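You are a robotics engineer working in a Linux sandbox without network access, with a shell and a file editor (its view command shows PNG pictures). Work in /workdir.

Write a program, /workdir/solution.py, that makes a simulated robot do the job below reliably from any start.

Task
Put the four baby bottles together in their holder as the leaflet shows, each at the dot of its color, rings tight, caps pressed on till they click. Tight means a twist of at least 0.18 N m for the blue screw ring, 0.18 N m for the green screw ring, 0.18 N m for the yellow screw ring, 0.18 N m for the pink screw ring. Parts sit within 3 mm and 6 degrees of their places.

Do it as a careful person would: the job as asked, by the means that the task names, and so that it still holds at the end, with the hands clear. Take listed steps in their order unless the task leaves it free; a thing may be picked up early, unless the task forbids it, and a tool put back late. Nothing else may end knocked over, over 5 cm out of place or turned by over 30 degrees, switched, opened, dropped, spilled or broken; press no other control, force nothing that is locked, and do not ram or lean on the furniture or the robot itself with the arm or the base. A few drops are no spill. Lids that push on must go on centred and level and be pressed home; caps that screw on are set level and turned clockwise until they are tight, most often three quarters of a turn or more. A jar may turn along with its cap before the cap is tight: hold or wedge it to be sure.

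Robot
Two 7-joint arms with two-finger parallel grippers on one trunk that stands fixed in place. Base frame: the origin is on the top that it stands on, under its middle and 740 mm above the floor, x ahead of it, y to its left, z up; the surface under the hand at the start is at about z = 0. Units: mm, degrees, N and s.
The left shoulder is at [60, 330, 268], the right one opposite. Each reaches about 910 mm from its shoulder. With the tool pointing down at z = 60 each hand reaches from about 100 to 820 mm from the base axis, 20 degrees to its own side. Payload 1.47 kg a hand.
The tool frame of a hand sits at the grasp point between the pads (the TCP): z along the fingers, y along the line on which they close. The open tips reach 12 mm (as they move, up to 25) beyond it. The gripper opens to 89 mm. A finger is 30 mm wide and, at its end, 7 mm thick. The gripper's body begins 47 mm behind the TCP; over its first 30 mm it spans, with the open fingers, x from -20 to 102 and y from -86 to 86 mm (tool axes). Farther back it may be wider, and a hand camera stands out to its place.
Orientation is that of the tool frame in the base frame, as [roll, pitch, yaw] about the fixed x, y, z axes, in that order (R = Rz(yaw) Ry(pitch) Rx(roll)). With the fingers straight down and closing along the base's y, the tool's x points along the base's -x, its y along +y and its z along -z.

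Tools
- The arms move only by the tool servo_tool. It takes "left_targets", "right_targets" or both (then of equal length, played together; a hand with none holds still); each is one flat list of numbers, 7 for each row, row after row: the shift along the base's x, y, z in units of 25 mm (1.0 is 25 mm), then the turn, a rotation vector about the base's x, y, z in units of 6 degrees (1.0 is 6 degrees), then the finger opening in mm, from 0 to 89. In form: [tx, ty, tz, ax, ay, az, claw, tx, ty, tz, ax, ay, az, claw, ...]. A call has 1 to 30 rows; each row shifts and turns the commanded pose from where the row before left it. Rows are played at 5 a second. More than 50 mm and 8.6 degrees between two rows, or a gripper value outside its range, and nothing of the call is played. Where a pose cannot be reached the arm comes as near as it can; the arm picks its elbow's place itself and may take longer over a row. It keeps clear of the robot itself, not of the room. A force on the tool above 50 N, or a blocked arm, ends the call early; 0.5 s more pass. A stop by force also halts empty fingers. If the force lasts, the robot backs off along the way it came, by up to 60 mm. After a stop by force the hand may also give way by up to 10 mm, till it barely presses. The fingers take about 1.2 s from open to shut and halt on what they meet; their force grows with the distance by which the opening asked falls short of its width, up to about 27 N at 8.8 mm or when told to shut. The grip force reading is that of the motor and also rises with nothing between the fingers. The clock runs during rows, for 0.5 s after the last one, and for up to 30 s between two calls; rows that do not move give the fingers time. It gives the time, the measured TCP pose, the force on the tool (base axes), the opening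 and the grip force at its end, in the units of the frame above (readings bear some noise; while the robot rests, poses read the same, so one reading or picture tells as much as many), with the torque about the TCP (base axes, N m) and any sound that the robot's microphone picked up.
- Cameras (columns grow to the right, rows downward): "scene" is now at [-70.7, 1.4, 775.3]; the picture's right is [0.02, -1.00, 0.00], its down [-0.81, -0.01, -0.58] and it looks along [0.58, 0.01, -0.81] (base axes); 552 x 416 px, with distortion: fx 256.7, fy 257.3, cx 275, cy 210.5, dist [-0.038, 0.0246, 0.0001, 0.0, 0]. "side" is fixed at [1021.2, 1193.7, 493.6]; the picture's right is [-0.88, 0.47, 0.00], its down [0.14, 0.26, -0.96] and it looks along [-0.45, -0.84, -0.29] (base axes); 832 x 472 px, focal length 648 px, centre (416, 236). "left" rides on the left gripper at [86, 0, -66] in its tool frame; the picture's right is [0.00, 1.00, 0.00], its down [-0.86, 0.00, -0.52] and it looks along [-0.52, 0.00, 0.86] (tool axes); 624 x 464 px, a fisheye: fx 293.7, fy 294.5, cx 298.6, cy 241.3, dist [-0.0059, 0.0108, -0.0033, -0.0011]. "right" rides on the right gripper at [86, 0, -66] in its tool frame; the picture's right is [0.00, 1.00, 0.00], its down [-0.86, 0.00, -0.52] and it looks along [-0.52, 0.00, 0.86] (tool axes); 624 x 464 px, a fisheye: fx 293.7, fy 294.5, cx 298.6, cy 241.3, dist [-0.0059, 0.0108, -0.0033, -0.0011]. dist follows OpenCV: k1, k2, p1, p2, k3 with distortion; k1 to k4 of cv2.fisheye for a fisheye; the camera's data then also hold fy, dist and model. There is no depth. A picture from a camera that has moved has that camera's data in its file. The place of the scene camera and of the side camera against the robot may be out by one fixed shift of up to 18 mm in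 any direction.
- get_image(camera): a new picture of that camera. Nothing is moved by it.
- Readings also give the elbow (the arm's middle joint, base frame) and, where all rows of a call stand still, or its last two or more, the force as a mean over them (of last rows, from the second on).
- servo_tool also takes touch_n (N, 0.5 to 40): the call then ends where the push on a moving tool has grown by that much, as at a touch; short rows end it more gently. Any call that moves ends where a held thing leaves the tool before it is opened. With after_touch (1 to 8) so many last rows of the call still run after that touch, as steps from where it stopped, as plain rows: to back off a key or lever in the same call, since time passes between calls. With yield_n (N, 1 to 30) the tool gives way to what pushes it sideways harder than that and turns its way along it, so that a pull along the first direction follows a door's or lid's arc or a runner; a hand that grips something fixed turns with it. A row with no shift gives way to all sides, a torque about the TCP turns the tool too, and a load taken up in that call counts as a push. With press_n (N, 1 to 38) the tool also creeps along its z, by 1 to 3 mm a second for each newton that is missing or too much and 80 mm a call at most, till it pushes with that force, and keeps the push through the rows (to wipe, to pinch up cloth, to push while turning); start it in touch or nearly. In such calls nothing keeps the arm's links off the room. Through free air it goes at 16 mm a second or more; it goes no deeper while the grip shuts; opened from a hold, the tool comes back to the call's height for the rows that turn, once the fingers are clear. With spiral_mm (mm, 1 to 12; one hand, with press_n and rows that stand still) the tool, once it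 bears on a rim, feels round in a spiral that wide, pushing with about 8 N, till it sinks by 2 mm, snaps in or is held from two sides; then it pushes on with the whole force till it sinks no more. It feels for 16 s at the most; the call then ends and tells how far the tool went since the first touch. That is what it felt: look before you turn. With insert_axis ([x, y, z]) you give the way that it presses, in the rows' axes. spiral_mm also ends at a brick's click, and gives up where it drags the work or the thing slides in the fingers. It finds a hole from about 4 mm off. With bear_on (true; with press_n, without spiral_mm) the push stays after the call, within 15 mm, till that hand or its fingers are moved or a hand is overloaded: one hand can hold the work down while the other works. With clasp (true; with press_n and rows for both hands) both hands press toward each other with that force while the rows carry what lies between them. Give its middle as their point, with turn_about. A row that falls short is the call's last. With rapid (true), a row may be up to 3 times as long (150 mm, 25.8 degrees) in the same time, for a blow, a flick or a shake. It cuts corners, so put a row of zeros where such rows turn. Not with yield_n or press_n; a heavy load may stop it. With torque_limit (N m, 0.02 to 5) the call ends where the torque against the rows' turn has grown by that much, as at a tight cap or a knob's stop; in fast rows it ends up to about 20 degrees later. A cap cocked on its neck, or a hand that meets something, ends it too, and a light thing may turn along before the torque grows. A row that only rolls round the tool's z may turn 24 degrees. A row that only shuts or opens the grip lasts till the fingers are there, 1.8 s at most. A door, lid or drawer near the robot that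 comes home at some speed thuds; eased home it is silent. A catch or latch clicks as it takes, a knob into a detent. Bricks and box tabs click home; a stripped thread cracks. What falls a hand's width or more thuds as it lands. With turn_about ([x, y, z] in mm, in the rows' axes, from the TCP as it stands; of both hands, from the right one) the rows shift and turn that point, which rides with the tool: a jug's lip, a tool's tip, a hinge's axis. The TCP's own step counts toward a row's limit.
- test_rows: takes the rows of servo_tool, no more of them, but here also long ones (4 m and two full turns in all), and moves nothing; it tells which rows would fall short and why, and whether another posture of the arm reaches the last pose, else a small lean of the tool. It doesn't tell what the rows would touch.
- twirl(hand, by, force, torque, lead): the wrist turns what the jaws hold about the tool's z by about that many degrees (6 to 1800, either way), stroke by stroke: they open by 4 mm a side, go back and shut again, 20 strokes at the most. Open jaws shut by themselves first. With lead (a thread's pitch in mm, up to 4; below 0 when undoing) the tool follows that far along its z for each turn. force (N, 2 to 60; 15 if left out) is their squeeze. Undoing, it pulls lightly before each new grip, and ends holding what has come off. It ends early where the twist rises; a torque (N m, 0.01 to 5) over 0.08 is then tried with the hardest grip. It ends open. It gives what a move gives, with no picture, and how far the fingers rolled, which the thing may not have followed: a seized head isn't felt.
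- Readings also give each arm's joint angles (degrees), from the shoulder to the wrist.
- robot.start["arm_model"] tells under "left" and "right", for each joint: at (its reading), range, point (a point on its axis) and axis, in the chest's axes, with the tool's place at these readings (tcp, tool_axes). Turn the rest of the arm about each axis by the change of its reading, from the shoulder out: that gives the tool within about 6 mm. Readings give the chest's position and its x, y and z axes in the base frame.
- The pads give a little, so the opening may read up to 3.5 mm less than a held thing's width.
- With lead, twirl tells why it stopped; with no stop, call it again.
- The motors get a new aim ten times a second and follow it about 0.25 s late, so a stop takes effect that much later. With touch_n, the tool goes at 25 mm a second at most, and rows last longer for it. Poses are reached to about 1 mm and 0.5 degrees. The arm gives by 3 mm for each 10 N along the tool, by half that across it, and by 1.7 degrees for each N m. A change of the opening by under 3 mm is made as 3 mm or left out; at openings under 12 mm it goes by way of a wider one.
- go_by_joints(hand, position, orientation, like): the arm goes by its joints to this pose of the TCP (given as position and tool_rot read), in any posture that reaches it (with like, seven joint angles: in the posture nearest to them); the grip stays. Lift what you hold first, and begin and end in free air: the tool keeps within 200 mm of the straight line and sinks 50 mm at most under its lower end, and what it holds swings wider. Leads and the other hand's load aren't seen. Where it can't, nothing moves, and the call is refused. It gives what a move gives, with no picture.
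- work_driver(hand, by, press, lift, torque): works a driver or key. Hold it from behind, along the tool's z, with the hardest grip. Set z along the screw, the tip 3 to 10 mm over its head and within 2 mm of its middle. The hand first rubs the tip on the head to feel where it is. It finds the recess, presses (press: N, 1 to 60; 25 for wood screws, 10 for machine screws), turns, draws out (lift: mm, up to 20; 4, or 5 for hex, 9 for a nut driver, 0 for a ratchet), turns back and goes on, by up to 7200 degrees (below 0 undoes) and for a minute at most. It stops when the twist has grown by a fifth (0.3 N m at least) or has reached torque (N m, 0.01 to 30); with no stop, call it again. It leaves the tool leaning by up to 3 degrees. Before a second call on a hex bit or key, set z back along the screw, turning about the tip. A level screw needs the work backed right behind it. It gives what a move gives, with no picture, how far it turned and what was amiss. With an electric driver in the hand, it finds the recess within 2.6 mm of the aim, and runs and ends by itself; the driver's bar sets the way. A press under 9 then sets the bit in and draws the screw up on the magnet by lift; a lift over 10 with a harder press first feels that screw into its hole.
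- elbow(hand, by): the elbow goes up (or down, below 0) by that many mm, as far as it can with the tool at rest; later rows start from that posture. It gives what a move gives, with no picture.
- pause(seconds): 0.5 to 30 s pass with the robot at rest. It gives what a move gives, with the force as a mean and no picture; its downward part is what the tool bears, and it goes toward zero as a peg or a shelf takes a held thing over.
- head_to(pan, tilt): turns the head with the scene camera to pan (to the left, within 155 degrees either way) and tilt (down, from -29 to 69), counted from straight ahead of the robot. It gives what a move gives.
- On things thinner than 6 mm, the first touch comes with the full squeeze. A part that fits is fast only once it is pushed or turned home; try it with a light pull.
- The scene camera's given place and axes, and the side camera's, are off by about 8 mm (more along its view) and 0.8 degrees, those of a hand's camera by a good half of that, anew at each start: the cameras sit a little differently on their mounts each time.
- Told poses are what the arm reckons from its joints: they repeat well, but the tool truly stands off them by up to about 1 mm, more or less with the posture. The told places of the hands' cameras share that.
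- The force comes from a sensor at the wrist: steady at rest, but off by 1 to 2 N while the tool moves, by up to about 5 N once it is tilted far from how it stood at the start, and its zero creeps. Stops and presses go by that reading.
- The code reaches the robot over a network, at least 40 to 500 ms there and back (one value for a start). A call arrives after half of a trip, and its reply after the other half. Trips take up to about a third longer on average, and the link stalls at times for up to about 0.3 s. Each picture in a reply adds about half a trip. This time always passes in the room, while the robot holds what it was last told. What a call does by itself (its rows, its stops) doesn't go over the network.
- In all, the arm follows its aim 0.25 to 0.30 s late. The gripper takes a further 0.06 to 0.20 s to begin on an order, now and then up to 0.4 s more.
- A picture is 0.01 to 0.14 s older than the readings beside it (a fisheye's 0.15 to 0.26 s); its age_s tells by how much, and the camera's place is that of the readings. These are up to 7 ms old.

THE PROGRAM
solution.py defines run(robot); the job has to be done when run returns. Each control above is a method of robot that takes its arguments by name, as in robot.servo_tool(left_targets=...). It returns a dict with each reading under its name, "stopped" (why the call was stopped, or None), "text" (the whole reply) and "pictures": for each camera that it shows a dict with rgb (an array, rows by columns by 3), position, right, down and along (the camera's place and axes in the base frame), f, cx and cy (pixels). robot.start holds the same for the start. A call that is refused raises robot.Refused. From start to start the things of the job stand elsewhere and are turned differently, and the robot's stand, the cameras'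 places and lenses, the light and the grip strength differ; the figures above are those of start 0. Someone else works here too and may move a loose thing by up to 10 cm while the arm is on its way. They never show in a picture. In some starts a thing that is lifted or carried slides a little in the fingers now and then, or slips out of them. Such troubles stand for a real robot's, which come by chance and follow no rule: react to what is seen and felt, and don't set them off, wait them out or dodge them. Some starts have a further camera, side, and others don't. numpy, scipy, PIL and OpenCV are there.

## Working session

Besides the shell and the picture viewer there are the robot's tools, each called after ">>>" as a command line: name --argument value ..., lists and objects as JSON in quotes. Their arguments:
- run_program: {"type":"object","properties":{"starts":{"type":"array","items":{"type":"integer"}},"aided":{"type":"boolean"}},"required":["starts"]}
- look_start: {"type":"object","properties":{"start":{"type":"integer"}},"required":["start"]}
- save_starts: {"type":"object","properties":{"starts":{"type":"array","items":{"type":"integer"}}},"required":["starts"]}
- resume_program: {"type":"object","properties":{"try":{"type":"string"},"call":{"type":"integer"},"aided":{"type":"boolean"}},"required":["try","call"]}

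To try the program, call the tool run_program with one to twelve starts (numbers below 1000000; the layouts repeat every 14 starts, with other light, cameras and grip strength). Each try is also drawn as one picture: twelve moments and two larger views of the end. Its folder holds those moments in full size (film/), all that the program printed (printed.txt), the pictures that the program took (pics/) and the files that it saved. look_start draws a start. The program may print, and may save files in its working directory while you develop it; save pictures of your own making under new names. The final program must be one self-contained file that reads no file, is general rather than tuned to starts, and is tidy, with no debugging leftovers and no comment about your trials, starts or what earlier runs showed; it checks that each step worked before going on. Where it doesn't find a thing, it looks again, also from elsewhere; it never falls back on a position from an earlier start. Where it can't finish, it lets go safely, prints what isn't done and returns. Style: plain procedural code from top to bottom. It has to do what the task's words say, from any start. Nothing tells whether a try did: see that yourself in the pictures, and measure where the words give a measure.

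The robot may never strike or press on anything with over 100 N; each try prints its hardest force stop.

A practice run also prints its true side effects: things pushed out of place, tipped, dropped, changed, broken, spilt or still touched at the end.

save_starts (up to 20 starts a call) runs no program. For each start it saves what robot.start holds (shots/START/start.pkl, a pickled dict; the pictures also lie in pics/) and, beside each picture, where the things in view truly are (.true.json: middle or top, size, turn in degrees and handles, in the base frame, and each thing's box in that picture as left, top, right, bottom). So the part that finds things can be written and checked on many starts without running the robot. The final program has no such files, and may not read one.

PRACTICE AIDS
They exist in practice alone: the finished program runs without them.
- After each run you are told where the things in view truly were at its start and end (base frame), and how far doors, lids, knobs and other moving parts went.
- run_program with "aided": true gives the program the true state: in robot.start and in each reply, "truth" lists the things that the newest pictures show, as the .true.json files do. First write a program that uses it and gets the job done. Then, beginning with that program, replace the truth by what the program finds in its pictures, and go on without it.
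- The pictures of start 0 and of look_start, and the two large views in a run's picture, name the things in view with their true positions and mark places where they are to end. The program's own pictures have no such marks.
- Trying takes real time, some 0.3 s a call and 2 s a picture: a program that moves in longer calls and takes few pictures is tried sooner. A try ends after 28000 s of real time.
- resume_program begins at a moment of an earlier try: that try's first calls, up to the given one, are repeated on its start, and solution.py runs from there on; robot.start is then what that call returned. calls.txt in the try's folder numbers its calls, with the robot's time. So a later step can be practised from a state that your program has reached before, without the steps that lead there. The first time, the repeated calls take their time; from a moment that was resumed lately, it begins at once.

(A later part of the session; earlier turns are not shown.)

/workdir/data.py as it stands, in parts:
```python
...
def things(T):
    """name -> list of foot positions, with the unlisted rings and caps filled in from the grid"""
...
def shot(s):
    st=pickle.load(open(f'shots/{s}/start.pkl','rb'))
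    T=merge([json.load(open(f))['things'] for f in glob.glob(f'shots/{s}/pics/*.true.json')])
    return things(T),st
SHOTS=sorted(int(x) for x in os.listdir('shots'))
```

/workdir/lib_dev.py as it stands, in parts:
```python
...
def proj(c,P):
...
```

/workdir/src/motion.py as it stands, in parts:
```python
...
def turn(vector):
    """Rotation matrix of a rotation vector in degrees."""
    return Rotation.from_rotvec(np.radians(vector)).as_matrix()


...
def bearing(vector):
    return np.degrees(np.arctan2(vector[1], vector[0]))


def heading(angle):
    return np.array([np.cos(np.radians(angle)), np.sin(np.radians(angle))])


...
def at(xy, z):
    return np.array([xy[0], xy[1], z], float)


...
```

View /workdir/v/a.png

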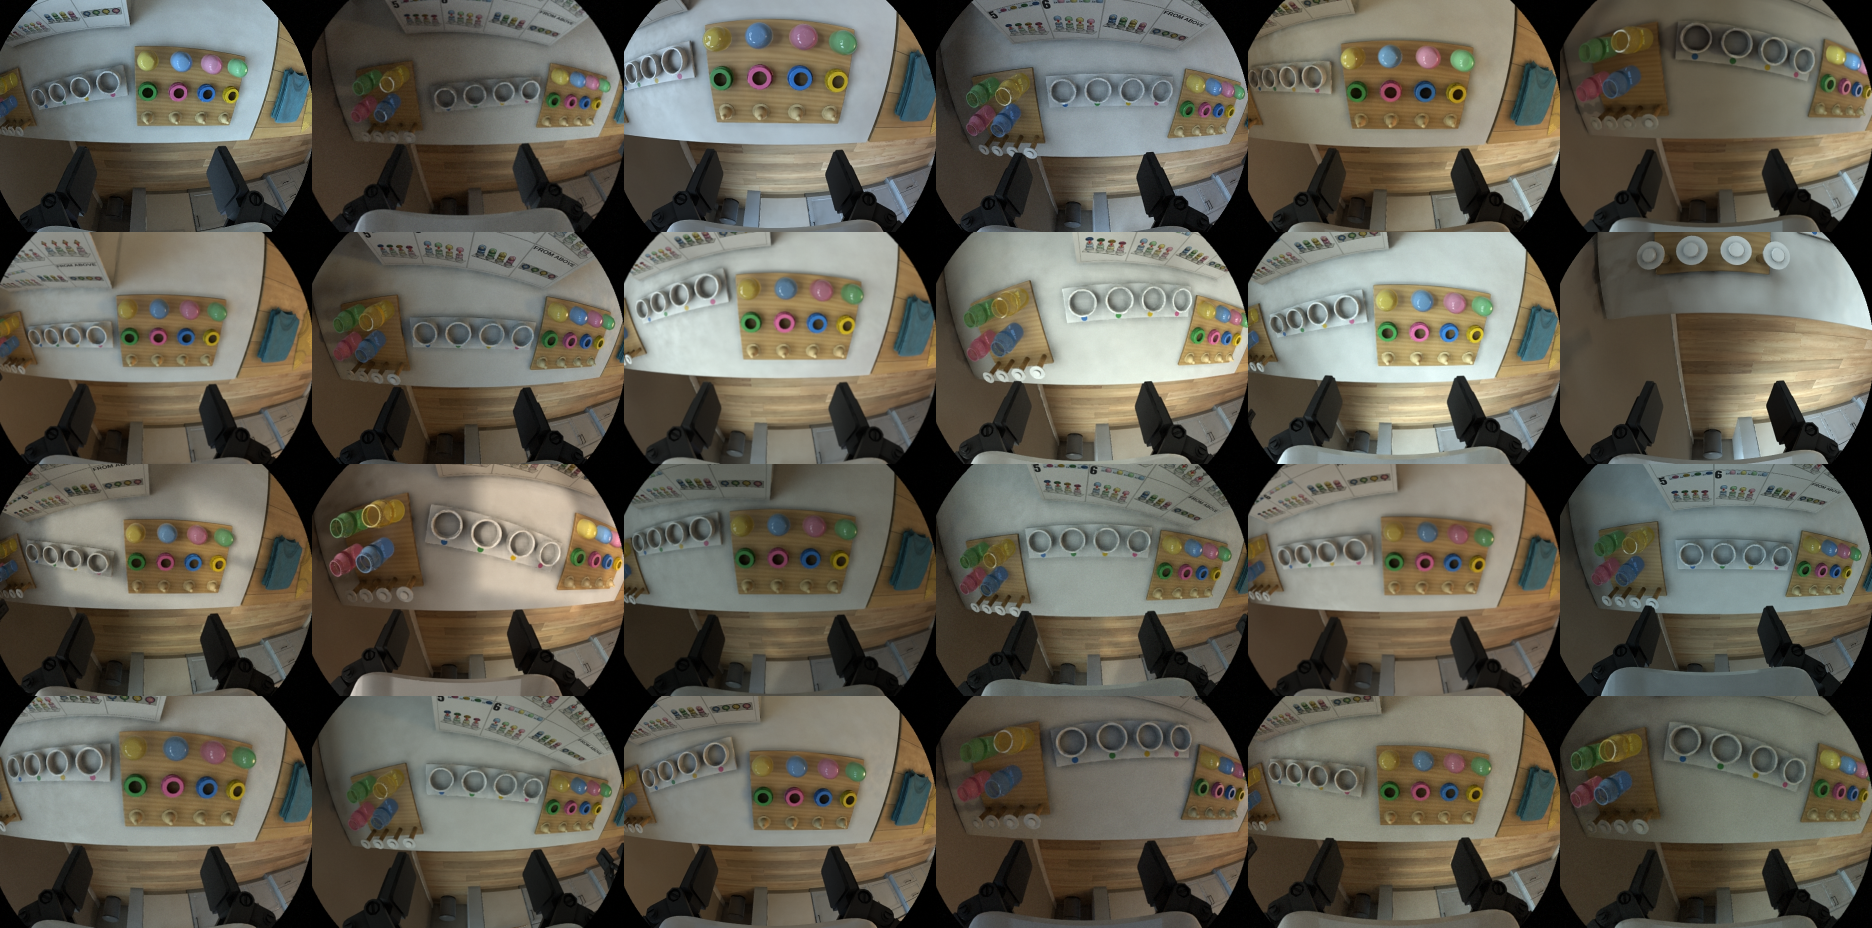

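```bash
cd /workdir; cat > t1.py <<'E'
from data import *
from lib_dev import proj
S={};W=[]
for s in SHOTS:
    T,st=shot(s)
    for h in ('left','right'):
        c=st['pictures'][h]; L=np.log(cv2.GaussianBlur(c['rgb'].astype(np.float32),(0,0),1)+4)
        ch=np.stack([L[...,0]-(L[...,1]+L[...,2])/2,(L[...,1]-L[...,2])*0.866],-1)
        w=np.zeros(2); br=c['rgb'].min(2)>35
        for r in (0.3,0.2,0.12): w=np.median(ch[br&(np.linalg.norm(ch-w,axis=2)<r)],0)
        W.append(w)
        def get(P,k):
            uv=proj(c,P).round().astype(int)
            if (uv<5).any() or (uv[:,0]>618).any() or (uv[:,1]>300).any() or (np.hypot(*(uv-[c['cx'],c['cy']]).T)>290).any(): return
            v=np.median(ch[uv[:,1],uv[:,0]],0)-w
            S.setdefault(k,[]).append([(np.degrees(np.arctan2(v[1],v[0]))+60)%360-60,np.hypot(*v)])
        a=np.arange(12)*np.pi/6; U=np.stack([np.cos(a),np.sin(a),0*a],1)
        for k,v in T.items():
            if k=='holder': continue
            for p in v:
                r,z={'ring':(19,18),'cap':(12,30),'bottle':(14,45),'tube':(12,76),'nipple':(7,12)}[k[0]]
                get(p+r*U+[0,0,z],k)
                if k==('ring','pink'): get(p+5*U+[42,42,0],('wood',))
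print(np.percentile(W,[0,10,50,90,100],axis=0).T.round(2))
for k in sorted(S,key=str): p=np.percentile(S[k],[0,5,50,95,100],axis=0); print(k,len(S[k]),p[:,0].round(),p[:,1].round(2))
E
python3 t1.py
```

```text
[[-0.14 -0.09  0.01  0.13  0.2 ]
 [-0.04 -0.02  0.05  0.12  0.19]]
('bottle', 'blue') 27 [207. 208. 210. 213. 214.] [0.31 0.34 0.43 0.63 0.65]
('bottle', 'green') 23 [ 90.  90. 103. 135. 137.] [0.24 0.38 0.45 0.5  0.54]
('bottle', 'pink') 23 [-30. -26. -14.  -9.  -4.] [0.44 0.48 0.62 0.69 0.7 ]
('bottle', 'yellow') 23 [44. 45. 47. 55. 57.] [0.69 0.71 0.82 0.98 1.05]
('cap', 'blue') 31 [206. 206. 208. 210. 211.] [0.38 0.39 0.45 0.57 0.61]
('cap', 'green') 21 [118. 119. 126. 137. 152.] [0.33 0.33 0.35 0.37 0.39]
('cap', 'pink') 27 [-53. -38. -26. -20. -13.] [0.27 0.3  0.36 0.43 0.43]
('cap', 'yellow') 37 [49. 50. 52. 56. 56.] [0.56 0.6  0.69 0.76 0.81]
('nipple', None) 169 [ 35.  39.  43.  52. 205.] [0.09 0.24 0.36 0.54 0.61]
('ring', 'blue') 35 [ 33. 155. 208. 216. 246.] [0.05 0.14 0.79 0.98 1.02]
('ring', 'green') 39 [ 50.  67. 121. 130. 132.] [0.26 0.4  0.55 0.61 0.68]
('ring', 'pink') 39 [-35. -34. -29.   9.  21.] [0.35 0.41 0.54 0.6  0.63]
('ring', 'yellow') 30 [32. 45. 54. 55. 55.] [0.13 0.55 1.3  1.49 1.52]
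('tube', None) 102 [-17.  20.  35. 228. 266.] [0.   0.01 0.05 0.24 0.34]
('wood',) 43 [29. 37. 39. 40. 41.] [0.29 0.46 0.5  0.55 0.57]
```

```bash
cd /workdir; cat > src/head.py <<'E'
"""Assemble four baby bottles in their holder: bottles, vent tubes, nipples, rings, caps."""
import itertools

import cv2
import numpy as np
from scipy.optimize import least_squares, minimize
from scipy.spatial.transform import Rotation

HANDS = ("left", "right")
SIDE = {"left": 1, "right": -1}
SHOULDER = {"left": np.array([60.0, 330.0, 268.0]), "right": np.array([60.0, -330.0, 268.0])}
UP = np.array([0.0, 0.0, 1.0])
OPEN = 88.0
PARK_Z = 320.0

COLOURS = ("pink", "yellow", "green", "blue")
# Hue (from, to) and saturation (from, to) of each tint, after white balance.
TINTS = {"pink": (-60, 10, 0.2, 9), "yellow": (43, 70, 0.5, 9), "green": (80, 165, 0.2, 9), "blue": (190, 235, 0.25, 9),
         "cream": (28, 65, 0.12, 0.65), "white": (-60, 300, 0, 0.28)}
# The edges that a round thing shows from above. Each is the outline round some circles (radius, height over its foot).
EDGES = {
    "well": [[(32.5, 22)], [(28.3, 22)]],
    "bottle": [[(26, 0), (27, 2), (27, 75), (19.7, 100)], [(19.7, 100)], [(17.5, 100)]],
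    "tube": [[(20, 70), (20, 73)], [(10, 78)]],
    "nipple": [[(19.5, 0), (19.5, 2)], [(13.5, 2), (13.5, 12), (5, 27), (5, 33), (3, 36)]],
    "ring": [[(26, 0), (26, 10), (23, 18.5)], [(22, 18.5)], [(14.3, 18.5)]],
    "cap": [[(26.5, 0), (26.5, 20), (25, 30), (21, 38), (14, 44), (6, 46)]],
}
# A circle (radius, height) on which a thing shows its tint.
SKIN = {"bottle": (14, 60), "tube": (13, 73), "nipple": (7, 12), "ring": (19, 18), "cap": (12, 30)}
PLATE_Z = 10.0
DOT_RADIUS = 7.0
DOT_PITCH = 86.0
DOT_TO_WELL = 42.0

state = {"aim": {}, "grip": {}, "load": {}, "tare": {}, "mount": {}}


class Trouble(Exception):
    """A step did not go as it should."""


E
cat > src/vision.py <<'E'
# ---------------------------------------------------------------- seeing

def mounted(view, mount):
    """The view with its camera shifted (mm) and turned (degrees) along the camera's own axes."""
    told = view["told"]
    axes = Rotation.from_matrix(np.stack([told["right"], told["down"], told["along"]], 1)).as_matrix()
    return dict(view, eye=told["position"] + axes @ mount[:3], axes=axes @ turn(mount[3:]))


def develop(picture, mount):
    """A hand camera's picture with its tints and its field of edges (directions doubled, contrast evened out)."""
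    light = np.log(cv2.GaussianBlur(picture["rgb"].astype(np.float32), (0, 0), 0.8) + 4.0)
    red, green, blue = np.moveaxis(light, -1, 0)
    chroma = red - (green + blue) / 2 + 0.866j * (green - blue)
    lit, white = picture["rgb"].min(-1) > 25, 0.0
    for spread in (0.3, 0.2, 0.12):
        grey = np.append(chroma[lit & (np.abs(chroma - white) < spread)], white)
        white = np.median(grey.real) + 1j * np.median(grey.imag)
    hue, depth = (np.angle(chroma - white, deg=True) + 60) % 360 - 60, np.abs(chroma - white)
    tints = {name: ((hue >= a) & (hue <= b) & (depth >= c) & (depth <= d) & (light.max(-1) > 3.3)).astype(np.float32)
             for name, (a, b, c, d) in TINTS.items()}
    light = np.dstack([light.mean(-1), chroma.real, chroma.imag]).astype(np.float32)
    slope = cv2.Scharr(light, -1, 1, 0) + 1j * cv2.Scharr(light, -1, 0, 1)
    edges = (slope ** 2) @ np.array([1.0, 0.5, 0.5], np.float32)
    edges /= cv2.GaussianBlur(np.abs(edges), (0, 0), 2.0) + 3.0 * np.median(np.abs(edges[lit]))
    return mounted({"told": picture, "tints": tints, "depth": depth, "edges": np.dstack([edges.real, edges.imag])}, mount)


def look(hand):
    state["last"] = state["robot"].get_image(camera=hand)
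    return develop(state["last"]["pictures"][hand], state["mount"][hand])


def project(view, points):
    """Pixels of points given in the base frame."""
    lens = view["told"]
    x, y, z = np.moveaxis((points - view["eye"]) @ view["axes"], -1, 0)
    radial = np.hypot(x, y) + 1e-9
    angle = np.arctan2(radial, z)
    scale = angle * np.polyval([*lens["dist"][::-1], 1.0], angle ** 2) / radial
    return np.stack([lens["cx"] + lens["f"] * x * scale, lens["cy"] + lens["fy"] * y * scale], -1)


def unproject(view, pixels, z):
    """Points at the given height that show at these pixels."""
    lens = view["told"]
    x, y = (pixels[..., 0] - lens["cx"]) / lens["f"], (pixels[..., 1] - lens["cy"]) / lens["fy"]
    angle = radial = np.hypot(x, y) + 1e-9
    for _ in range(4):
        angle = radial / np.polyval([*lens["dist"][::-1], 1.0], angle ** 2)
    rays = np.stack([x / radial * np.sin(angle), y / radial * np.sin(angle), np.cos(angle)], -1) @ view["axes"].T
    return view["eye"] + rays * ((z - view["eye"][2]) / np.minimum(rays[..., 2:], -1e-3))


def sample(image, pixels):
    return np.concatenate([cv2.remap(image, pixels[first:first + 30000].astype(np.float32), None, cv2.INTER_LINEAR)
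                           for first in range(0, len(pixels), 30000)])


def spokes(count):
    return np.vstack([heading(np.arange(count) * 360.0 / count), np.zeros(count)]).T


def outlines(view, kind, places, lean, count):
    """Points on the edges of a thing at each of the places, and the edges' directions there."""
    outward, axis = spokes(count) @ lean.T, lean[:, 2]
    offsets = places - view["eye"]
    points = []
    for circles in EDGES[kind]:
        radii, heights = np.array(circles, float).T
        outer = (((offsets @ outward.T)[..., None] + radii) / (-(offsets @ axis)[:, None, None] - heights)).argmax(-1)
        points.append(places[:, None] + radii[outer, None] * outward + heights[outer, None] * axis)
    return np.concatenate(points, 1), np.tile(np.cross(axis, outward), (len(points), 1))


def match(view, kind, places, lean=np.eye(3), count=48):
    """How well the picture's edges follow those of a thing at each of the places: 0 by chance, over 1 at best."""
    points, along = outlines(view, kind, places, lean, count)
    pixels = project(view, points)
    run = (project(view, points + 0.1 * along) - pixels) @ np.array([1.0, 1j])
    edges = sample(view["edges"], pixels) @ np.array([1.0, 1j])
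    return -(edges * (run.conj() / np.abs(run)) ** 2).real.mean(1)


def tinted(view, kind, tint, places):
    """The share of a thing at each of the places that has this tint."""
    radius, height = SKIN[kind]
    return sample(view["tints"][tint], project(view, places[:, None] + radius * spokes(10) + height * UP)).mean(1)


def grid(middle, span, step):
    steps = np.arange(-(span // step), span // step + 1) * step
    return middle + np.stack(np.meshgrid(steps, steps, [0.0]), -1).reshape(-1, 3)


def fit(view, kind, near, span):
    """The level place near the given one that a thing fits best, and how well."""
    for step in (1.0, 0.2):
        places = grid(near, span, step)
        scores = match(view, kind, places)
        near, span = places[scores.argmax()], 1.1
    return near, scores.max()


def dots(view):
    """Pixel and place of everything that looks like a dot on the holder, by colour."""
    found = {colour: [] for colour in COLOURS}
    for colour in COLOURS:
        count, labels, stats, _ = cv2.connectedComponentsWithStats(view["tints"][colour].astype(np.uint8))
        for label in np.flatnonzero((stats[:, 4] > 20) & (stats[:, 4] < 4000)):
            rows, columns = np.nonzero(labels == label)
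            weights = view["depth"][rows, columns]
            core = weights > 0.55 * np.percentile(weights, 80)
            pixels = np.stack([columns, rows], 1)
            radii = 2 * np.sqrt(np.abs(np.linalg.eigvalsh(np.cov(unproject(view, pixels[core], PLATE_Z)[:, :2].T))))
            if np.all(np.abs(radii - DOT_RADIUS) < 1.5):
                pixel = np.average(pixels, 0, weights)
                found[colour].append((pixel, unproject(view, pixel, PLATE_Z)))
    return found


E
cat > dev.py <<'E'
from data import *
for f in ('head','motion','vision'): exec(open(f'src/{f}.py').read())
np.set_printoptions(precision=2,suppress=True,linewidth=200)
def rec(path):
    T,r=pickle.load(open(path,'rb')); return things(T),r
def calib(pics,verbose=True):
    vs=[develop(p,np.zeros(6)) for p in pics]; ob=[dots(v) for v in vs]
    P=np.array([np.median([d[1] for o in ob for d in o[c]],0) for c in COLOURS])
    obs=[(v,i,d[0]) for v,o in zip(vs,ob) for i,c in enumerate(COLOURS) for d in o[c] if np.linalg.norm(d[1]-P[i])<15]
    def row(p): return at(p[6:8],10)+np.outer([129,43,-43,-129],at(heading(p[8]),0))
    def res(p): return np.r_[np.concatenate([project(mounted(v,p[:6]),row(p)[i])-px for v,i,px in obs]),p[:6]*0.4/np.array([4,4,4,.5,.5,.5])]
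    r=least_squares(res,np.r_[np.zeros(6),P.mean(0)[:2],bearing(P[0]-P[3])])
    if verbose: print('cal',r.x,len(obs),'rms',r.fun[:-6].std().round(2))
    return r.x[:6],r.x[6:]
def overlay(v,kind,p,lean=np.eye(3),size=360,draw=True):
    pts,_=outlines(v,kind,p[None],lean,48); px=project(v,pts[0]); c=(px.max(0)+px.min(0))/2; s=size/(np.ptp(px,axis=0).max()*1.25)
    M=np.array([[s,0,size/2-s*c[0]],[0,s,size/2-s*c[1]]]); im=cv2.warpAffine(v['told']['rgb'],M,(size,size),flags=cv2.INTER_CUBIC)
    im=np.clip(im*(235./max(60,np.percentile(im,99))),0,255).astype(np.uint8)[...,::-1].copy()
    if draw:
        for q in px: cv2.circle(im,tuple(np.round((M@[*q,1])*8).astype(int).tolist()),8,(0,0,255),-1,cv2.LINE_AA,3)
    return im
def montage(ims,cols,out='a'):
    while len(ims)%cols: ims.append(np.zeros_like(ims[0]))
    cv2.imwrite(f'v/{out}.png',np.vstack([np.hstack(ims[i:i+cols]) for i in range(0,len(ims),cols)]))
E
cat > t2.py <<'E'
from dev import *
import time
ims=[]
for s in (4,5):
    T,R=rec(f'runs/017_start{s}/rec.pkl'); Q={}
    print(T['holder'])
    for h in HANDS:
        Q[h],H=calib([r[2] for r in R if r[0]=='cal' and r[1]==h])
        v=develop([r[2] for r in R if r[0]=='cal' and r[1]==h][-1],Q[h])
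        w=at(H[:2]-42*heading(H[2]-90)+43*heading(H[2]),10); p,sc=fit(v,'well',w,6); print('well',p-w,sc)
    if s==4: ims.append(overlay(v,'well',p))
    seen=set()
    for tag,h,pic,(P,_),g in R:
        if tag in EDGES:
            t=time.time(); v=develop(pic,Q[h]); al=[p for k,ps in T.items() if k[0]==tag for p in ps]; t0=min(al,key=lambda p:np.linalg.norm((p-P)[:2]))
            p,sc=fit(v,tag,t0,12); print(tag,h,t0,p-t0,round(sc,2),round(time.time()-t,2))
            if (tag,s) not in seen or tag=='cap' and s==4: ims.append(overlay(v,tag,p)); seen.add((tag,s))
montage(ims,5)
E
python3 t2.py
```

```text
(array([ 434., -130.,    0.]), 89.0)
cal [  -1.93   -4.45   -4.45   -0.38    0.24    0.2   469.18 -131.44   89.03] 9 rms 0.13
well [ 0.6 -0.2  0. ] 1.2489728915140519
cal [   4.74   -1.71   -2.46   -0.47   -0.29   -0.33  469.39 -129.82   89.07] 12 rms 0.23
well [ 0.6 -0.2  0. ] 1.2671647279870217
ring left [462. 126.  10.] [ 0.  -0.8  0. ] 1.18 0.14
ring left [462. 378.  10.] [ 0. -1.  0.] 1.25 0.14
cap left [376. 126.  10.] [-0.2 -0.8  0. ] 1.22 0.13
cap left [376. 378.  10.] [-0.4 -0.4  0. ] 1.36 0.13
nipple left [546. 126.  10.] [-0.2 -1.6  0. ] 0.9 0.14
nipple left [546. 378.  10.] [-0.2 -1.4  0. ] 0.96 0.14
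bottle right [ 376. -357.   10.] [-0.6  0.   0. ] 1.04 0.15
bottle right [ 377. -449.   10.] [-0.2  0.4  0. ] 1.11 0.15
bottle right [ 460. -400.   10.] [0.  0.2 0. ] 1.01 0.14
tube right [ 553. -507.   13.] [1. 0. 0.] 1.48 0.13
tube right [ 551. -339.   13.] [ 1.2 -0.4  0. ] 1.33 0.13
(array([ 198., -252.,    0.]), 90.0)
cal [  -1.13    0.04    1.88   -0.18   -0.14   -0.07  232.53 -252.26   89.59] 12 rms 0.22
well [ 0.2 -0.4  0. ] 1.1289781788154747
cal [   0.89   -0.56    4.28   -0.25    0.37    0.2   232.37 -251.32   89.95] 12 rms 0.18
well [0.4 0.  0. ] 1.1858609259565374
bottle right [ 142. -499.   10.] [-0.4 -0.4  0. ] 1.03 0.18
bottle right [ 136. -591.   10.] [-0.4 -0.2  0. ] 0.94 0.18
bottle right [ 223. -549.   10.] [-0.4  0.4  0. ] 0.97 0.19
tube right [ 307. -663.   13.] [0.8 0.2 0. ] 1.2 0.17
tube right [ 319. -495.   13.] [ 0.  -0.4  0. ] 1.07 0.16
ring right [212. -24.  10.] [-0.2  0.6  0. ] 1.16 0.17
ring right [212. 228.  10.] [-0.4  0.4  0. ] 1.24 0.2
cap right [126. -24.  10.] [0.  0.4 0. ] 1.14 0.16
cap right [126. 144.  10.] [-0.4  1.   0. ] 1.15 0.16
nipple right [296. -24.  10.] [ 0.2 -0.2  0. ] 0.94 0.14
nipple right [296. 228.  10.] [ 0.6 -0.2  0. ] 0.87 0.14
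```

View /workdir/v/a.png

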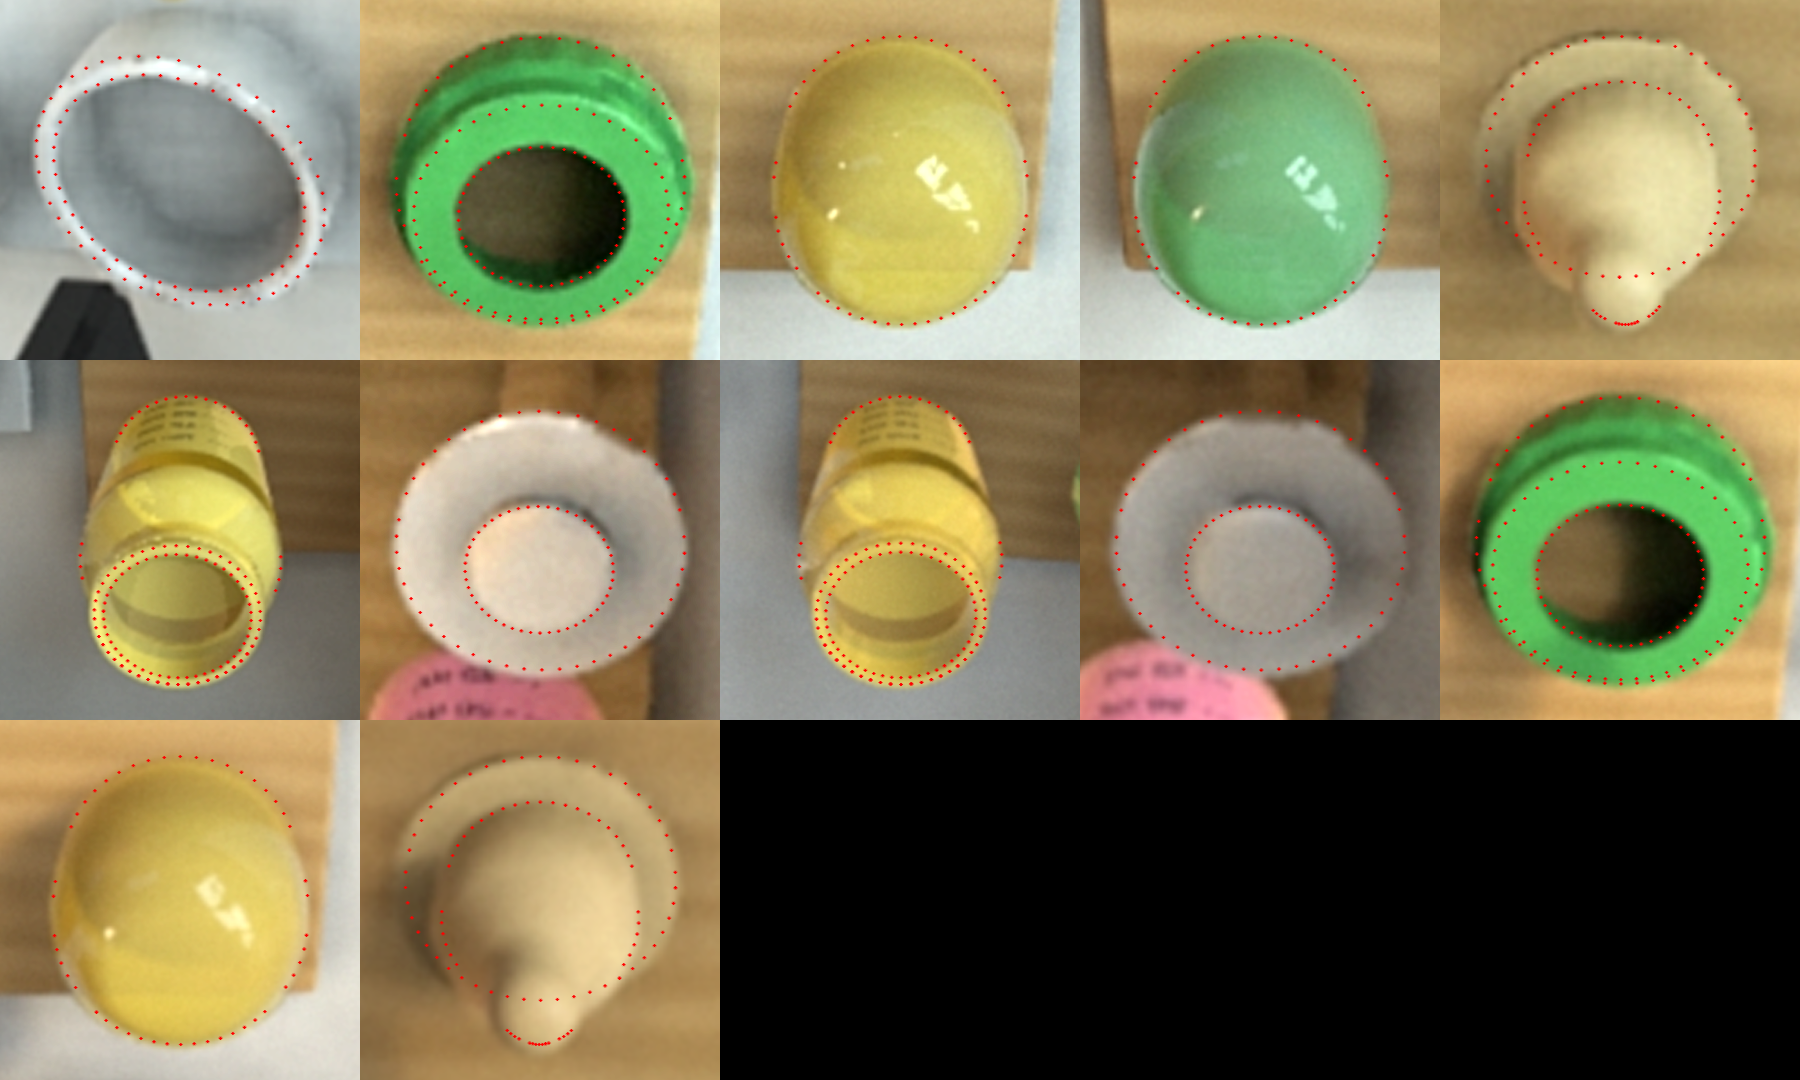

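```bash
cd /workdir; cat > add.py <<'E'
def search(view, kind, tint, span=450.0, near=None):
    """The likeliest places of a thing that stands on a board, as (score, place), the best first."""
    step = (view["eye"][2] - PLATE_Z - SKIN[kind][1]) / 130.0
    places = grid(at(view["eye"] if near is None else near, PLATE_Z + (3.0 if kind == "tube" else 0)), span, step)
    places = places[tinted(view, kind, tint, places) > 0.6]
    found = []
    if len(places):
        scores = match(view, kind, places, count=16)
        while len(found) < 8 and scores.max() > 0.3:
            place, score = fit(view, kind, places[scores.argmax()], step)
            found.append((score, place))
            scores[np.linalg.norm(places - place, axis=1) < 25.0] = 0.0
    return sorted(found, key=lambda item: -item[0])
E
cat > t3.py <<'E'
from dev import *
exec(open('add.py').read())
import time
S={}
def ev(T,v,tag):
    for k,ps in T.items():
        if k=='holder': continue
        t=time.time(); f=search(v,k[0],k[1] or {'tube':'white','nipple':'cream'}[k[0]]); d=S.setdefault(k[0],dict(t=[],f=[],e=[],miss=0,time=[])); d['time'].append(time.time()-t)
        hit=set()
        for sc,p in f:
            e=[np.linalg.norm((p-q)[:2]) for q in ps]
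            if min(e)<15: d['t'].append(sc); d['e'].append(min(e)); hit.add(np.argmin(e))
            else:
                d['f'].append(sc)
                if sc>0.75: print(tag,k,p,round(sc,2))
        for i,q in enumerate(ps):
            u=project(v,q+[0,0,SKIN[k[0]][1]])
            if i not in hit and np.linalg.norm(q[:2]-v['eye'][:2])<330 and 25<u[1]<290 and np.hypot(u[0]-310,u[1]-235)<290: d['miss']+=1; print('miss',tag,k,q,u)
for s in SHOTS[:14]:
    T,st=shot(s)
    for h in HANDS: ev(T,develop(st['pictures'][h],np.zeros(6)),(s,h))
for s in (4,5):
    T,R=rec(f'runs/017_start{s}/rec.pkl')
    for r in R[:2]: ev(T,develop(r[2],np.zeros(6)),(s,r[1],'park'))
for k,d in S.items(): print(k,len(d['t']),'true',np.percentile(d['t'],[0,10,50,100]),'false',np.percentile(d['f'],[50,90,99,100]),'err',np.percentile(d['e'],[50,100]),'miss',d['miss'],'time',np.mean(d['time']).round(2))
E
python3 t3.py | tail -50
```

```text
(12, 'right') ('cap', 'blue') [ 442.1  -299.66   10.  ] 0.79
(12, 'right') ('cap', 'pink') [459.87 308.34  10.  ] 0.81
(12, 'right') ('cap', 'pink') [ 465.76 -464.94   10.  ] 0.78
(12, 'right') ('cap', 'green') [ 355.81 -392.59   10.  ] 0.77
(13, 'left') ('bottle', 'blue') [354.66 295.7   10.  ] 0.75
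(13, 'left') ('nipple', None) [454.62 309.14  10.  ] 1.11
(13, 'left') ('nipple', None) [455.42 394.16  10.  ] 0.77
(13, 'left') ('bottle', 'yellow') [419.32 423.69  10.  ] 0.8
(13, 'left') ('bottle', 'pink') [419.79 292.9   10.  ] 0.96
(13, 'left') ('cap', 'yellow') [453.02 476.4   10.  ] 0.88
(13, 'left') ('cap', 'blue') [453.22 392.43  10.  ] 0.89
(13, 'left') ('cap', 'pink') [445.72 304.75  10.  ] 1.05
(13, 'left') ('cap', 'green') [459.13 220.08  10.  ] 0.84
(13, 'right') ('tube', None) [ 372.54 -124.67   13.  ] 0.78
(13, 'right') ('bottle', 'pink') [440.58 264.91  10.  ] 0.84
(13, 'right') ('ring', 'green') [ 375.72 -451.38   10.  ] 1.0
(13, 'right') ('ring', 'pink') [ 489.86 -514.     10.  ] 0.78
(13, 'right') ('ring', 'yellow') [ 371.24 -326.88   10.  ] 0.84
(13, 'right') ('cap', 'yellow') [ 369.7  -295.88   10.  ] 0.83
(13, 'right') ('cap', 'yellow') [ 371.6  -265.04   10.  ] 0.8
(13, 'right') ('cap', 'pink') [ 480.81 -485.26   10.  ] 0.83
(13, 'right') ('cap', 'green') [467.27 227.54  10.  ] 0.95
(13, 'right') ('cap', 'green') [ 368.7  -425.13   10.  ] 0.8
(4, 'left', 'park') ('bottle', 'yellow') [457.5  416.81  10.  ] 0.94
(4, 'left', 'park') ('cap', 'yellow') [457.9  385.35  10.  ] 1.05
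(4, 'left', 'park') ('cap', 'blue') [457.7 305.7  10. ] 1.11
(4, 'left', 'park') ('cap', 'pink') [457.1  210.68  10.  ] 0.86
(4, 'left', 'park') ('cap', 'green') [454.64 129.3   10.  ] 0.9
(4, 'right', 'park') ('nipple', None) [ 328.47 -464.83   10.  ] 0.76
(4, 'right', 'park') ('ring', 'green') [ 334.36 -460.73   10.  ] 0.86
(4, 'right', 'park') ('ring', 'pink') [ 440.94 -521.96   10.  ] 0.86
(4, 'right', 'park') ('ring', 'yellow') [ 333.81 -341.46   10.  ] 0.82
(4, 'right', 'park') ('cap', 'yellow') [ 348.85 -348.87   10.  ] 0.95
(4, 'right', 'park') ('cap', 'yellow') [ 376.65 -355.38   10.  ] 0.88
(4, 'right', 'park') ('cap', 'blue') [ 450.58 -393.15   10.  ] 0.97
(4, 'right', 'park') ('cap', 'pink') [ 462.   -489.91   10.  ] 0.86
(4, 'right', 'park') ('cap', 'green') [ 354.81 -452.8    10.  ] 0.9
(4, 'right', 'park') ('cap', 'green') [ 377.91 -446.24   10.  ] 0.9
(5, 'left', 'park') ('cap', 'yellow') [209.76 220.58  10.  ] 0.81
(5, 'left', 'park') ('cap', 'blue') [209.56 134.64  10.  ] 0.82
(5, 'right', 'park') ('ring', 'pink') [ 123.66 -720.76   10.  ] 0.75
(5, 'right', 'park') ('cap', 'yellow') [  72.63 -521.09   10.  ] 0.78
(5, 'right', 'park') ('cap', 'blue') [ 172.25 -578.86   10.  ] 0.84
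(5, 'right', 'park') ('cap', 'pink') [ 154.68 -699.5    10.  ] 0.99
(5, 'right', 'park') ('cap', 'green') [207.19 -11.16  10.  ] 0.87
bottle 59 true [0.57 0.91 1.13 1.44] false [0.48 0.76 0.96 1.03] err [ 4.13 13.06] miss 0 time 0.15
tube 58 true [0.52 0.81 1.08 1.83] false [0.58 0.73 0.88 0.9 ] err [ 5.57 10.77] miss 4 time 0.56
nipple 85 true [0.47 0.64 0.84 1.18] false [0.49 0.95 1.12 1.15] err [ 4.81 13.11] miss 0 time 0.29
ring 84 true [1.02 1.26 1.37 1.55] false [0.45 0.76 1.04 1.42] err [ 4.58 13.49] miss 0 time 0.11
cap 85 true [0.55 1.   1.32 1.71] false [0.58 0.94 1.17 1.37] err [ 5.23 14.39] miss 0 time 0.11
```

```bash
cd /workdir; cat > add.py <<'E'
def filled(view, kind, tint, place, lean=np.eye(3)):
    """How well the tint fills the outline of a thing at this place and keeps within it, from 0 to 1."""
    pixels = project(view, outlines(view, kind, place[None], lean, 48)[0][0, :48])
    middle = (pixels.min(0) + pixels.max(0)) / 2
    sizes = np.array([0.2, 0.5, 0.82, 1.25])[:, None, None]
    core, half, brim, beyond = sample(view["tints"][tint], middle + sizes * (pixels - middle)).mean(1)
    inside = brim if kind == "ring" else brim * (core + half) / 2
    return inside * (1.0 - beyond if tint in COLOURS else 1.0)


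def search(view, kind, tint, span=450.0, near=None):
    """The likeliest places of a thing that stands on a board, as (score, place), the best first."""
    step = (view["eye"][2] - PLATE_Z - SKIN[kind][1]) / 130.0
    places = grid(at(view["eye"] if near is None else near, PLATE_Z + (3.0 if kind == "tube" else 0)), span, step)
    places = places[tinted(view, kind, tint, places) > 0.6]
    found = []
    if len(places):
        scores = match(view, kind, places, count=16)
        while len(found) < 12 and scores.max() > 0.3:
            place, score = fit(view, kind, places[scores.argmax()], step)
            found.append((score * filled(view, kind, tint, place), place))
            scores[np.linalg.norm(places - place, axis=1) < 20.0] = 0.0
    return sorted(found, key=lambda item: -item[0])
E
sed -i 's/if sc>0.75/if sc>0.7/' t3.py; python3 t3.py | tail -50
```

```text
(0, 'left') ('ring', 'blue') [369.23 317.94  10.  ] 0.73
(1, 'left') ('tube', None) [789.13 320.15  13.  ] 0.8
(1, 'left') ('tube', None) [401.95  17.77  13.  ] 0.72
(1, 'left') ('tube', None) [400.14 176.18  13.  ] 0.72
(1, 'left') ('tube', None) [767.27 410.78  13.  ] 0.7
(1, 'left') ('tube', None) [404.35  42.84  13.  ] 0.7
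(1, 'left') ('ring', 'pink') [375.16 402.98  10.  ] 0.72
(2, 'left') ('tube', None) [379.88   7.11  13.  ] 0.73
(2, 'left') ('tube', None) [368.43 -63.67  13.  ] 0.71
(2, 'left') ('cap', 'yellow') [451.44 472.31  10.  ] 0.71
(2, 'right') ('tube', None) [393.27 -68.99  13.  ] 0.9
(2, 'right') ('tube', None) [400.54  -4.43  13.  ] 0.8
(4, 'left') ('ring', 'yellow') [385.78 126.44  10.  ] 0.76
(5, 'right') ('tube', None) [ 154.77 -364.87   13.  ] 0.75
(6, 'left') ('tube', None) [ 379.07 -165.64   13.  ] 0.75
(6, 'right') ('tube', None) [357.   -96.44  13.  ] 0.73
(7, 'left') ('ring', 'yellow') [373.96 223.19  10.  ] 0.74
(7, 'right') ('tube', None) [ 896.22 -200.43   13.  ] 0.85
(7, 'right') ('tube', None) [ 978.2  -357.57   13.  ] 0.78
miss (7, 'right') ('tube', None) [ 549. -357.   13.] [254.77  38.63]
miss (7, 'right') ('tube', None) [ 548. -301.   13.] [343.83  37.17]
miss (7, 'right') ('tube', None) [ 548. -245.   13.] [426.01  47.43]
(7, 'right') ('ring', 'blue') [ 534.56 -284.16   10.  ] 0.93
(7, 'right') ('ring', 'blue') [ 535.91 -361.74   10.  ] 0.84
(7, 'right') ('cap', 'blue') [ 540.01 -357.19   10.  ] 1.35
(7, 'right') ('cap', 'blue') [ 539.21 -287.28   10.  ] 1.15
(8, 'right') ('tube', None) [ 394.69 -135.15   13.  ] 0.82
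(8, 'right') ('tube', None) [408.99 -71.86  13.  ] 0.82
(9, 'right') ('cap', 'yellow') [ 388.23 -339.1    10.  ] 0.72
(9, 'right') ('cap', 'pink') [ 506.73 -545.84   10.  ] 0.71
(9, 'right') ('cap', 'green') [ 407.53 -494.13   10.  ] 0.87
(10, 'left') ('ring', 'yellow') [382.98 228.56  10.  ] 0.73
(10, 'right') ('tube', None) [394.96   8.75  13.  ] 0.75
(10, 'right') ('nipple', None) [540.45 292.99  10.  ] 0.77
(10, 'right') ('ring', 'pink') [458.51 294.15  10.  ] 1.42
(11, 'left') ('tube', None) [ 370.35 -166.36   13.  ] 0.74
(12, 'left') ('tube', None) [334.63 127.31  13.  ] 0.81
(12, 'left') ('ring', 'blue') [382.16 308.37  10.  ] 0.7
(13, 'right') ('tube', None) [ 372.54 -124.67   13.  ] 0.78
bottle 59 true [0.33 0.64 0.88 1.4 ] false [0.1  0.22 0.38 0.51] err [ 4.13 13.06] miss 0 time 0.16
tube 59 true [0.15 0.76 1.07 1.83] false [0.51 0.67 0.81 0.9 ] err [ 5.57 10.77] miss 3 time 0.58
nipple 85 true [0.14 0.62 0.81 1.12] false [0.38 0.53 0.62 0.77] err [ 4.81 13.11] miss 0 time 0.29
ring 84 true [0.86 1.26 1.37 1.55] false [0.16 0.52 0.74 1.42] err [ 4.58 13.49] miss 0 time 0.12
cap 88 true [0.11 0.75 1.03 1.57] false [0.17 0.45 0.68 1.35] err [ 5.38 14.99] miss 0 time 0.12
```

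```bash
cd /workdir; python3 - <<'E'
s=open('src/vision.py').read()
s=s.replace('''    lit, white = picture["rgb"].min(-1) > 25, 0.0
    for spread in (0.3, 0.2, 0.12):
        grey = np.append(chroma[lit & (np.abs(chroma - white) < spread)], white)
        white = np.median(grey.real) + 1j * np.median(grey.imag)
''','''    palest = light.min(-1)
    grey = chroma[palest >= np.percentile(palest, 75)]
    white = np.median(grey.real) + 1j * np.median(grey.imag)
''').replace('np.abs(edges[lit])','np.abs(edges[palest >= np.median(palest)])')
s=s.replace('def dots(view):',open('add.py').read()+'\n\ndef dots(view):')
open('src/vision.py','w').write(s)
E
echo > add.py; python3 t3.py | grep -v "tube', None) \[ *[34]" | tail -22; sed -n 1,200p e11.py | head -60; cat runs/016_start3/printed.txt | head -20
```

```text
(4, 'left') ('ring', 'yellow') [385.78 126.44  10.  ] 0.86
(5, 'right') ('tube', None) [ 154.77 -364.87   13.  ] 0.75
(6, 'left') ('ring', 'pink') [376.73 302.26  10.  ] 0.77
(7, 'left') ('ring', 'blue') [373.56 312.3   10.  ] 0.71
(7, 'left') ('ring', 'yellow') [374.16 223.19  10.  ] 0.82
(8, 'left') ('ring', 'yellow') [376.91 222.64  10.  ] 0.73
(9, 'right') ('cap', 'yellow') [ 388.23 -339.1    10.  ] 0.76
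(9, 'right') ('cap', 'pink') [ 506.73 -545.84   10.  ] 0.75
(9, 'right') ('cap', 'green') [ 407.53 -494.13   10.  ] 0.92
(10, 'left') ('ring', 'pink') [381.16 400.52  10.  ] 0.75
(10, 'left') ('ring', 'yellow') [383.38 228.76  10.  ] 0.84
(10, 'right') ('nipple', None) [540.45 292.99  10.  ] 0.8
(10, 'right') ('ring', 'pink') [458.51 294.15  10.  ] 1.43
(10, 'right') ('cap', 'pink') [ 477.58 -457.16   10.  ] 0.71
(10, 'right') ('cap', 'green') [ 379.03 -403.39   10.  ] 0.72
(11, 'left') ('ring', 'yellow') [374.18 122.71  10.  ] 0.75
(12, 'left') ('ring', 'pink') [383.16 392.57  10.  ] 0.72
bottle 59 true [0.27 0.65 0.88 1.46] false [0.1  0.23 0.4  0.56] err [ 4.13 13.06] miss 0 time 0.15
tube 62 true [0.12 0.82 1.14 1.81] false [0.51 0.7  0.86 0.95] err [ 5.56 10.77] miss 0 time 0.53
nipple 87 true [0.14 0.65 0.86 1.18] false [0.41 0.56 0.66 0.8 ] err [ 4.79 13.11] miss 0 time 0.35
ring 84 true [0.86 1.27 1.38 1.58] false [0.17 0.54 0.79 1.43] err [ 4.58 13.49] miss 0 time 0.11
cap 89 true [0.06 0.73 1.11 1.63] false [0.16 0.44 0.69 0.92] err [ 5.29 14.39] miss 0 time 0.11
def rel(d):
    t={x['name']:x for x in d.last['truth']}
    try: return (t['blue screw ring']['yaw']-t['blue baby bottle']['yaw'])%360, t['blue baby bottle']['yaw'], t['blue baby bottle']['tilt'], t['bottle holder']['centre'][:2]
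    except KeyError: return None
def rep(d,tag):
    l=d.last; print(tag,l['left_position'],'F',l['left_ft_force'],'M',l['left_moment'],'yaw',l['left_tool_rot'][2],rel(d),'STOP' if l['stopped'] else '',[x for x in l['text'].split('\n') if 'heard' in x],file=LOG,flush=True)
def run(robot):
    d=D(robot); d.load=0; h='left'; W=[446.3,-130]; z=134.5
    d.g[h]=0; d.go(h,g=58); d.sync(h); d.go(h,W+[z+2]); d.go(h,R=tool_R(-20)); d.go(h,R=tool_R(120)); fine(d,h,W+[z+1.5],tool_R(120)); d.go(h,g=0); rep(d,'grip')
    push(d,h,20)
    spin(d,h,-15,n=5); rep(d,'level20'); spin(d,h,-15,n=5); rep(d,'level20')
    push(d,h,40)
    for i in range(2): spin(d,h,-15,n=5); rep(d,'level40')
    spin(d,h,-15,n=2); rep(d,'level40 fast')
    for k in range(5):
        d.go(h,d.P[h]+[0,1.5,0],hold=1); rep(d,f'side{k}')
        for i in range(2): spin(d,h,-15,n=5); rep(d,'  turn')
        d.go(h,hold=2); rep(d,'  rest')
```

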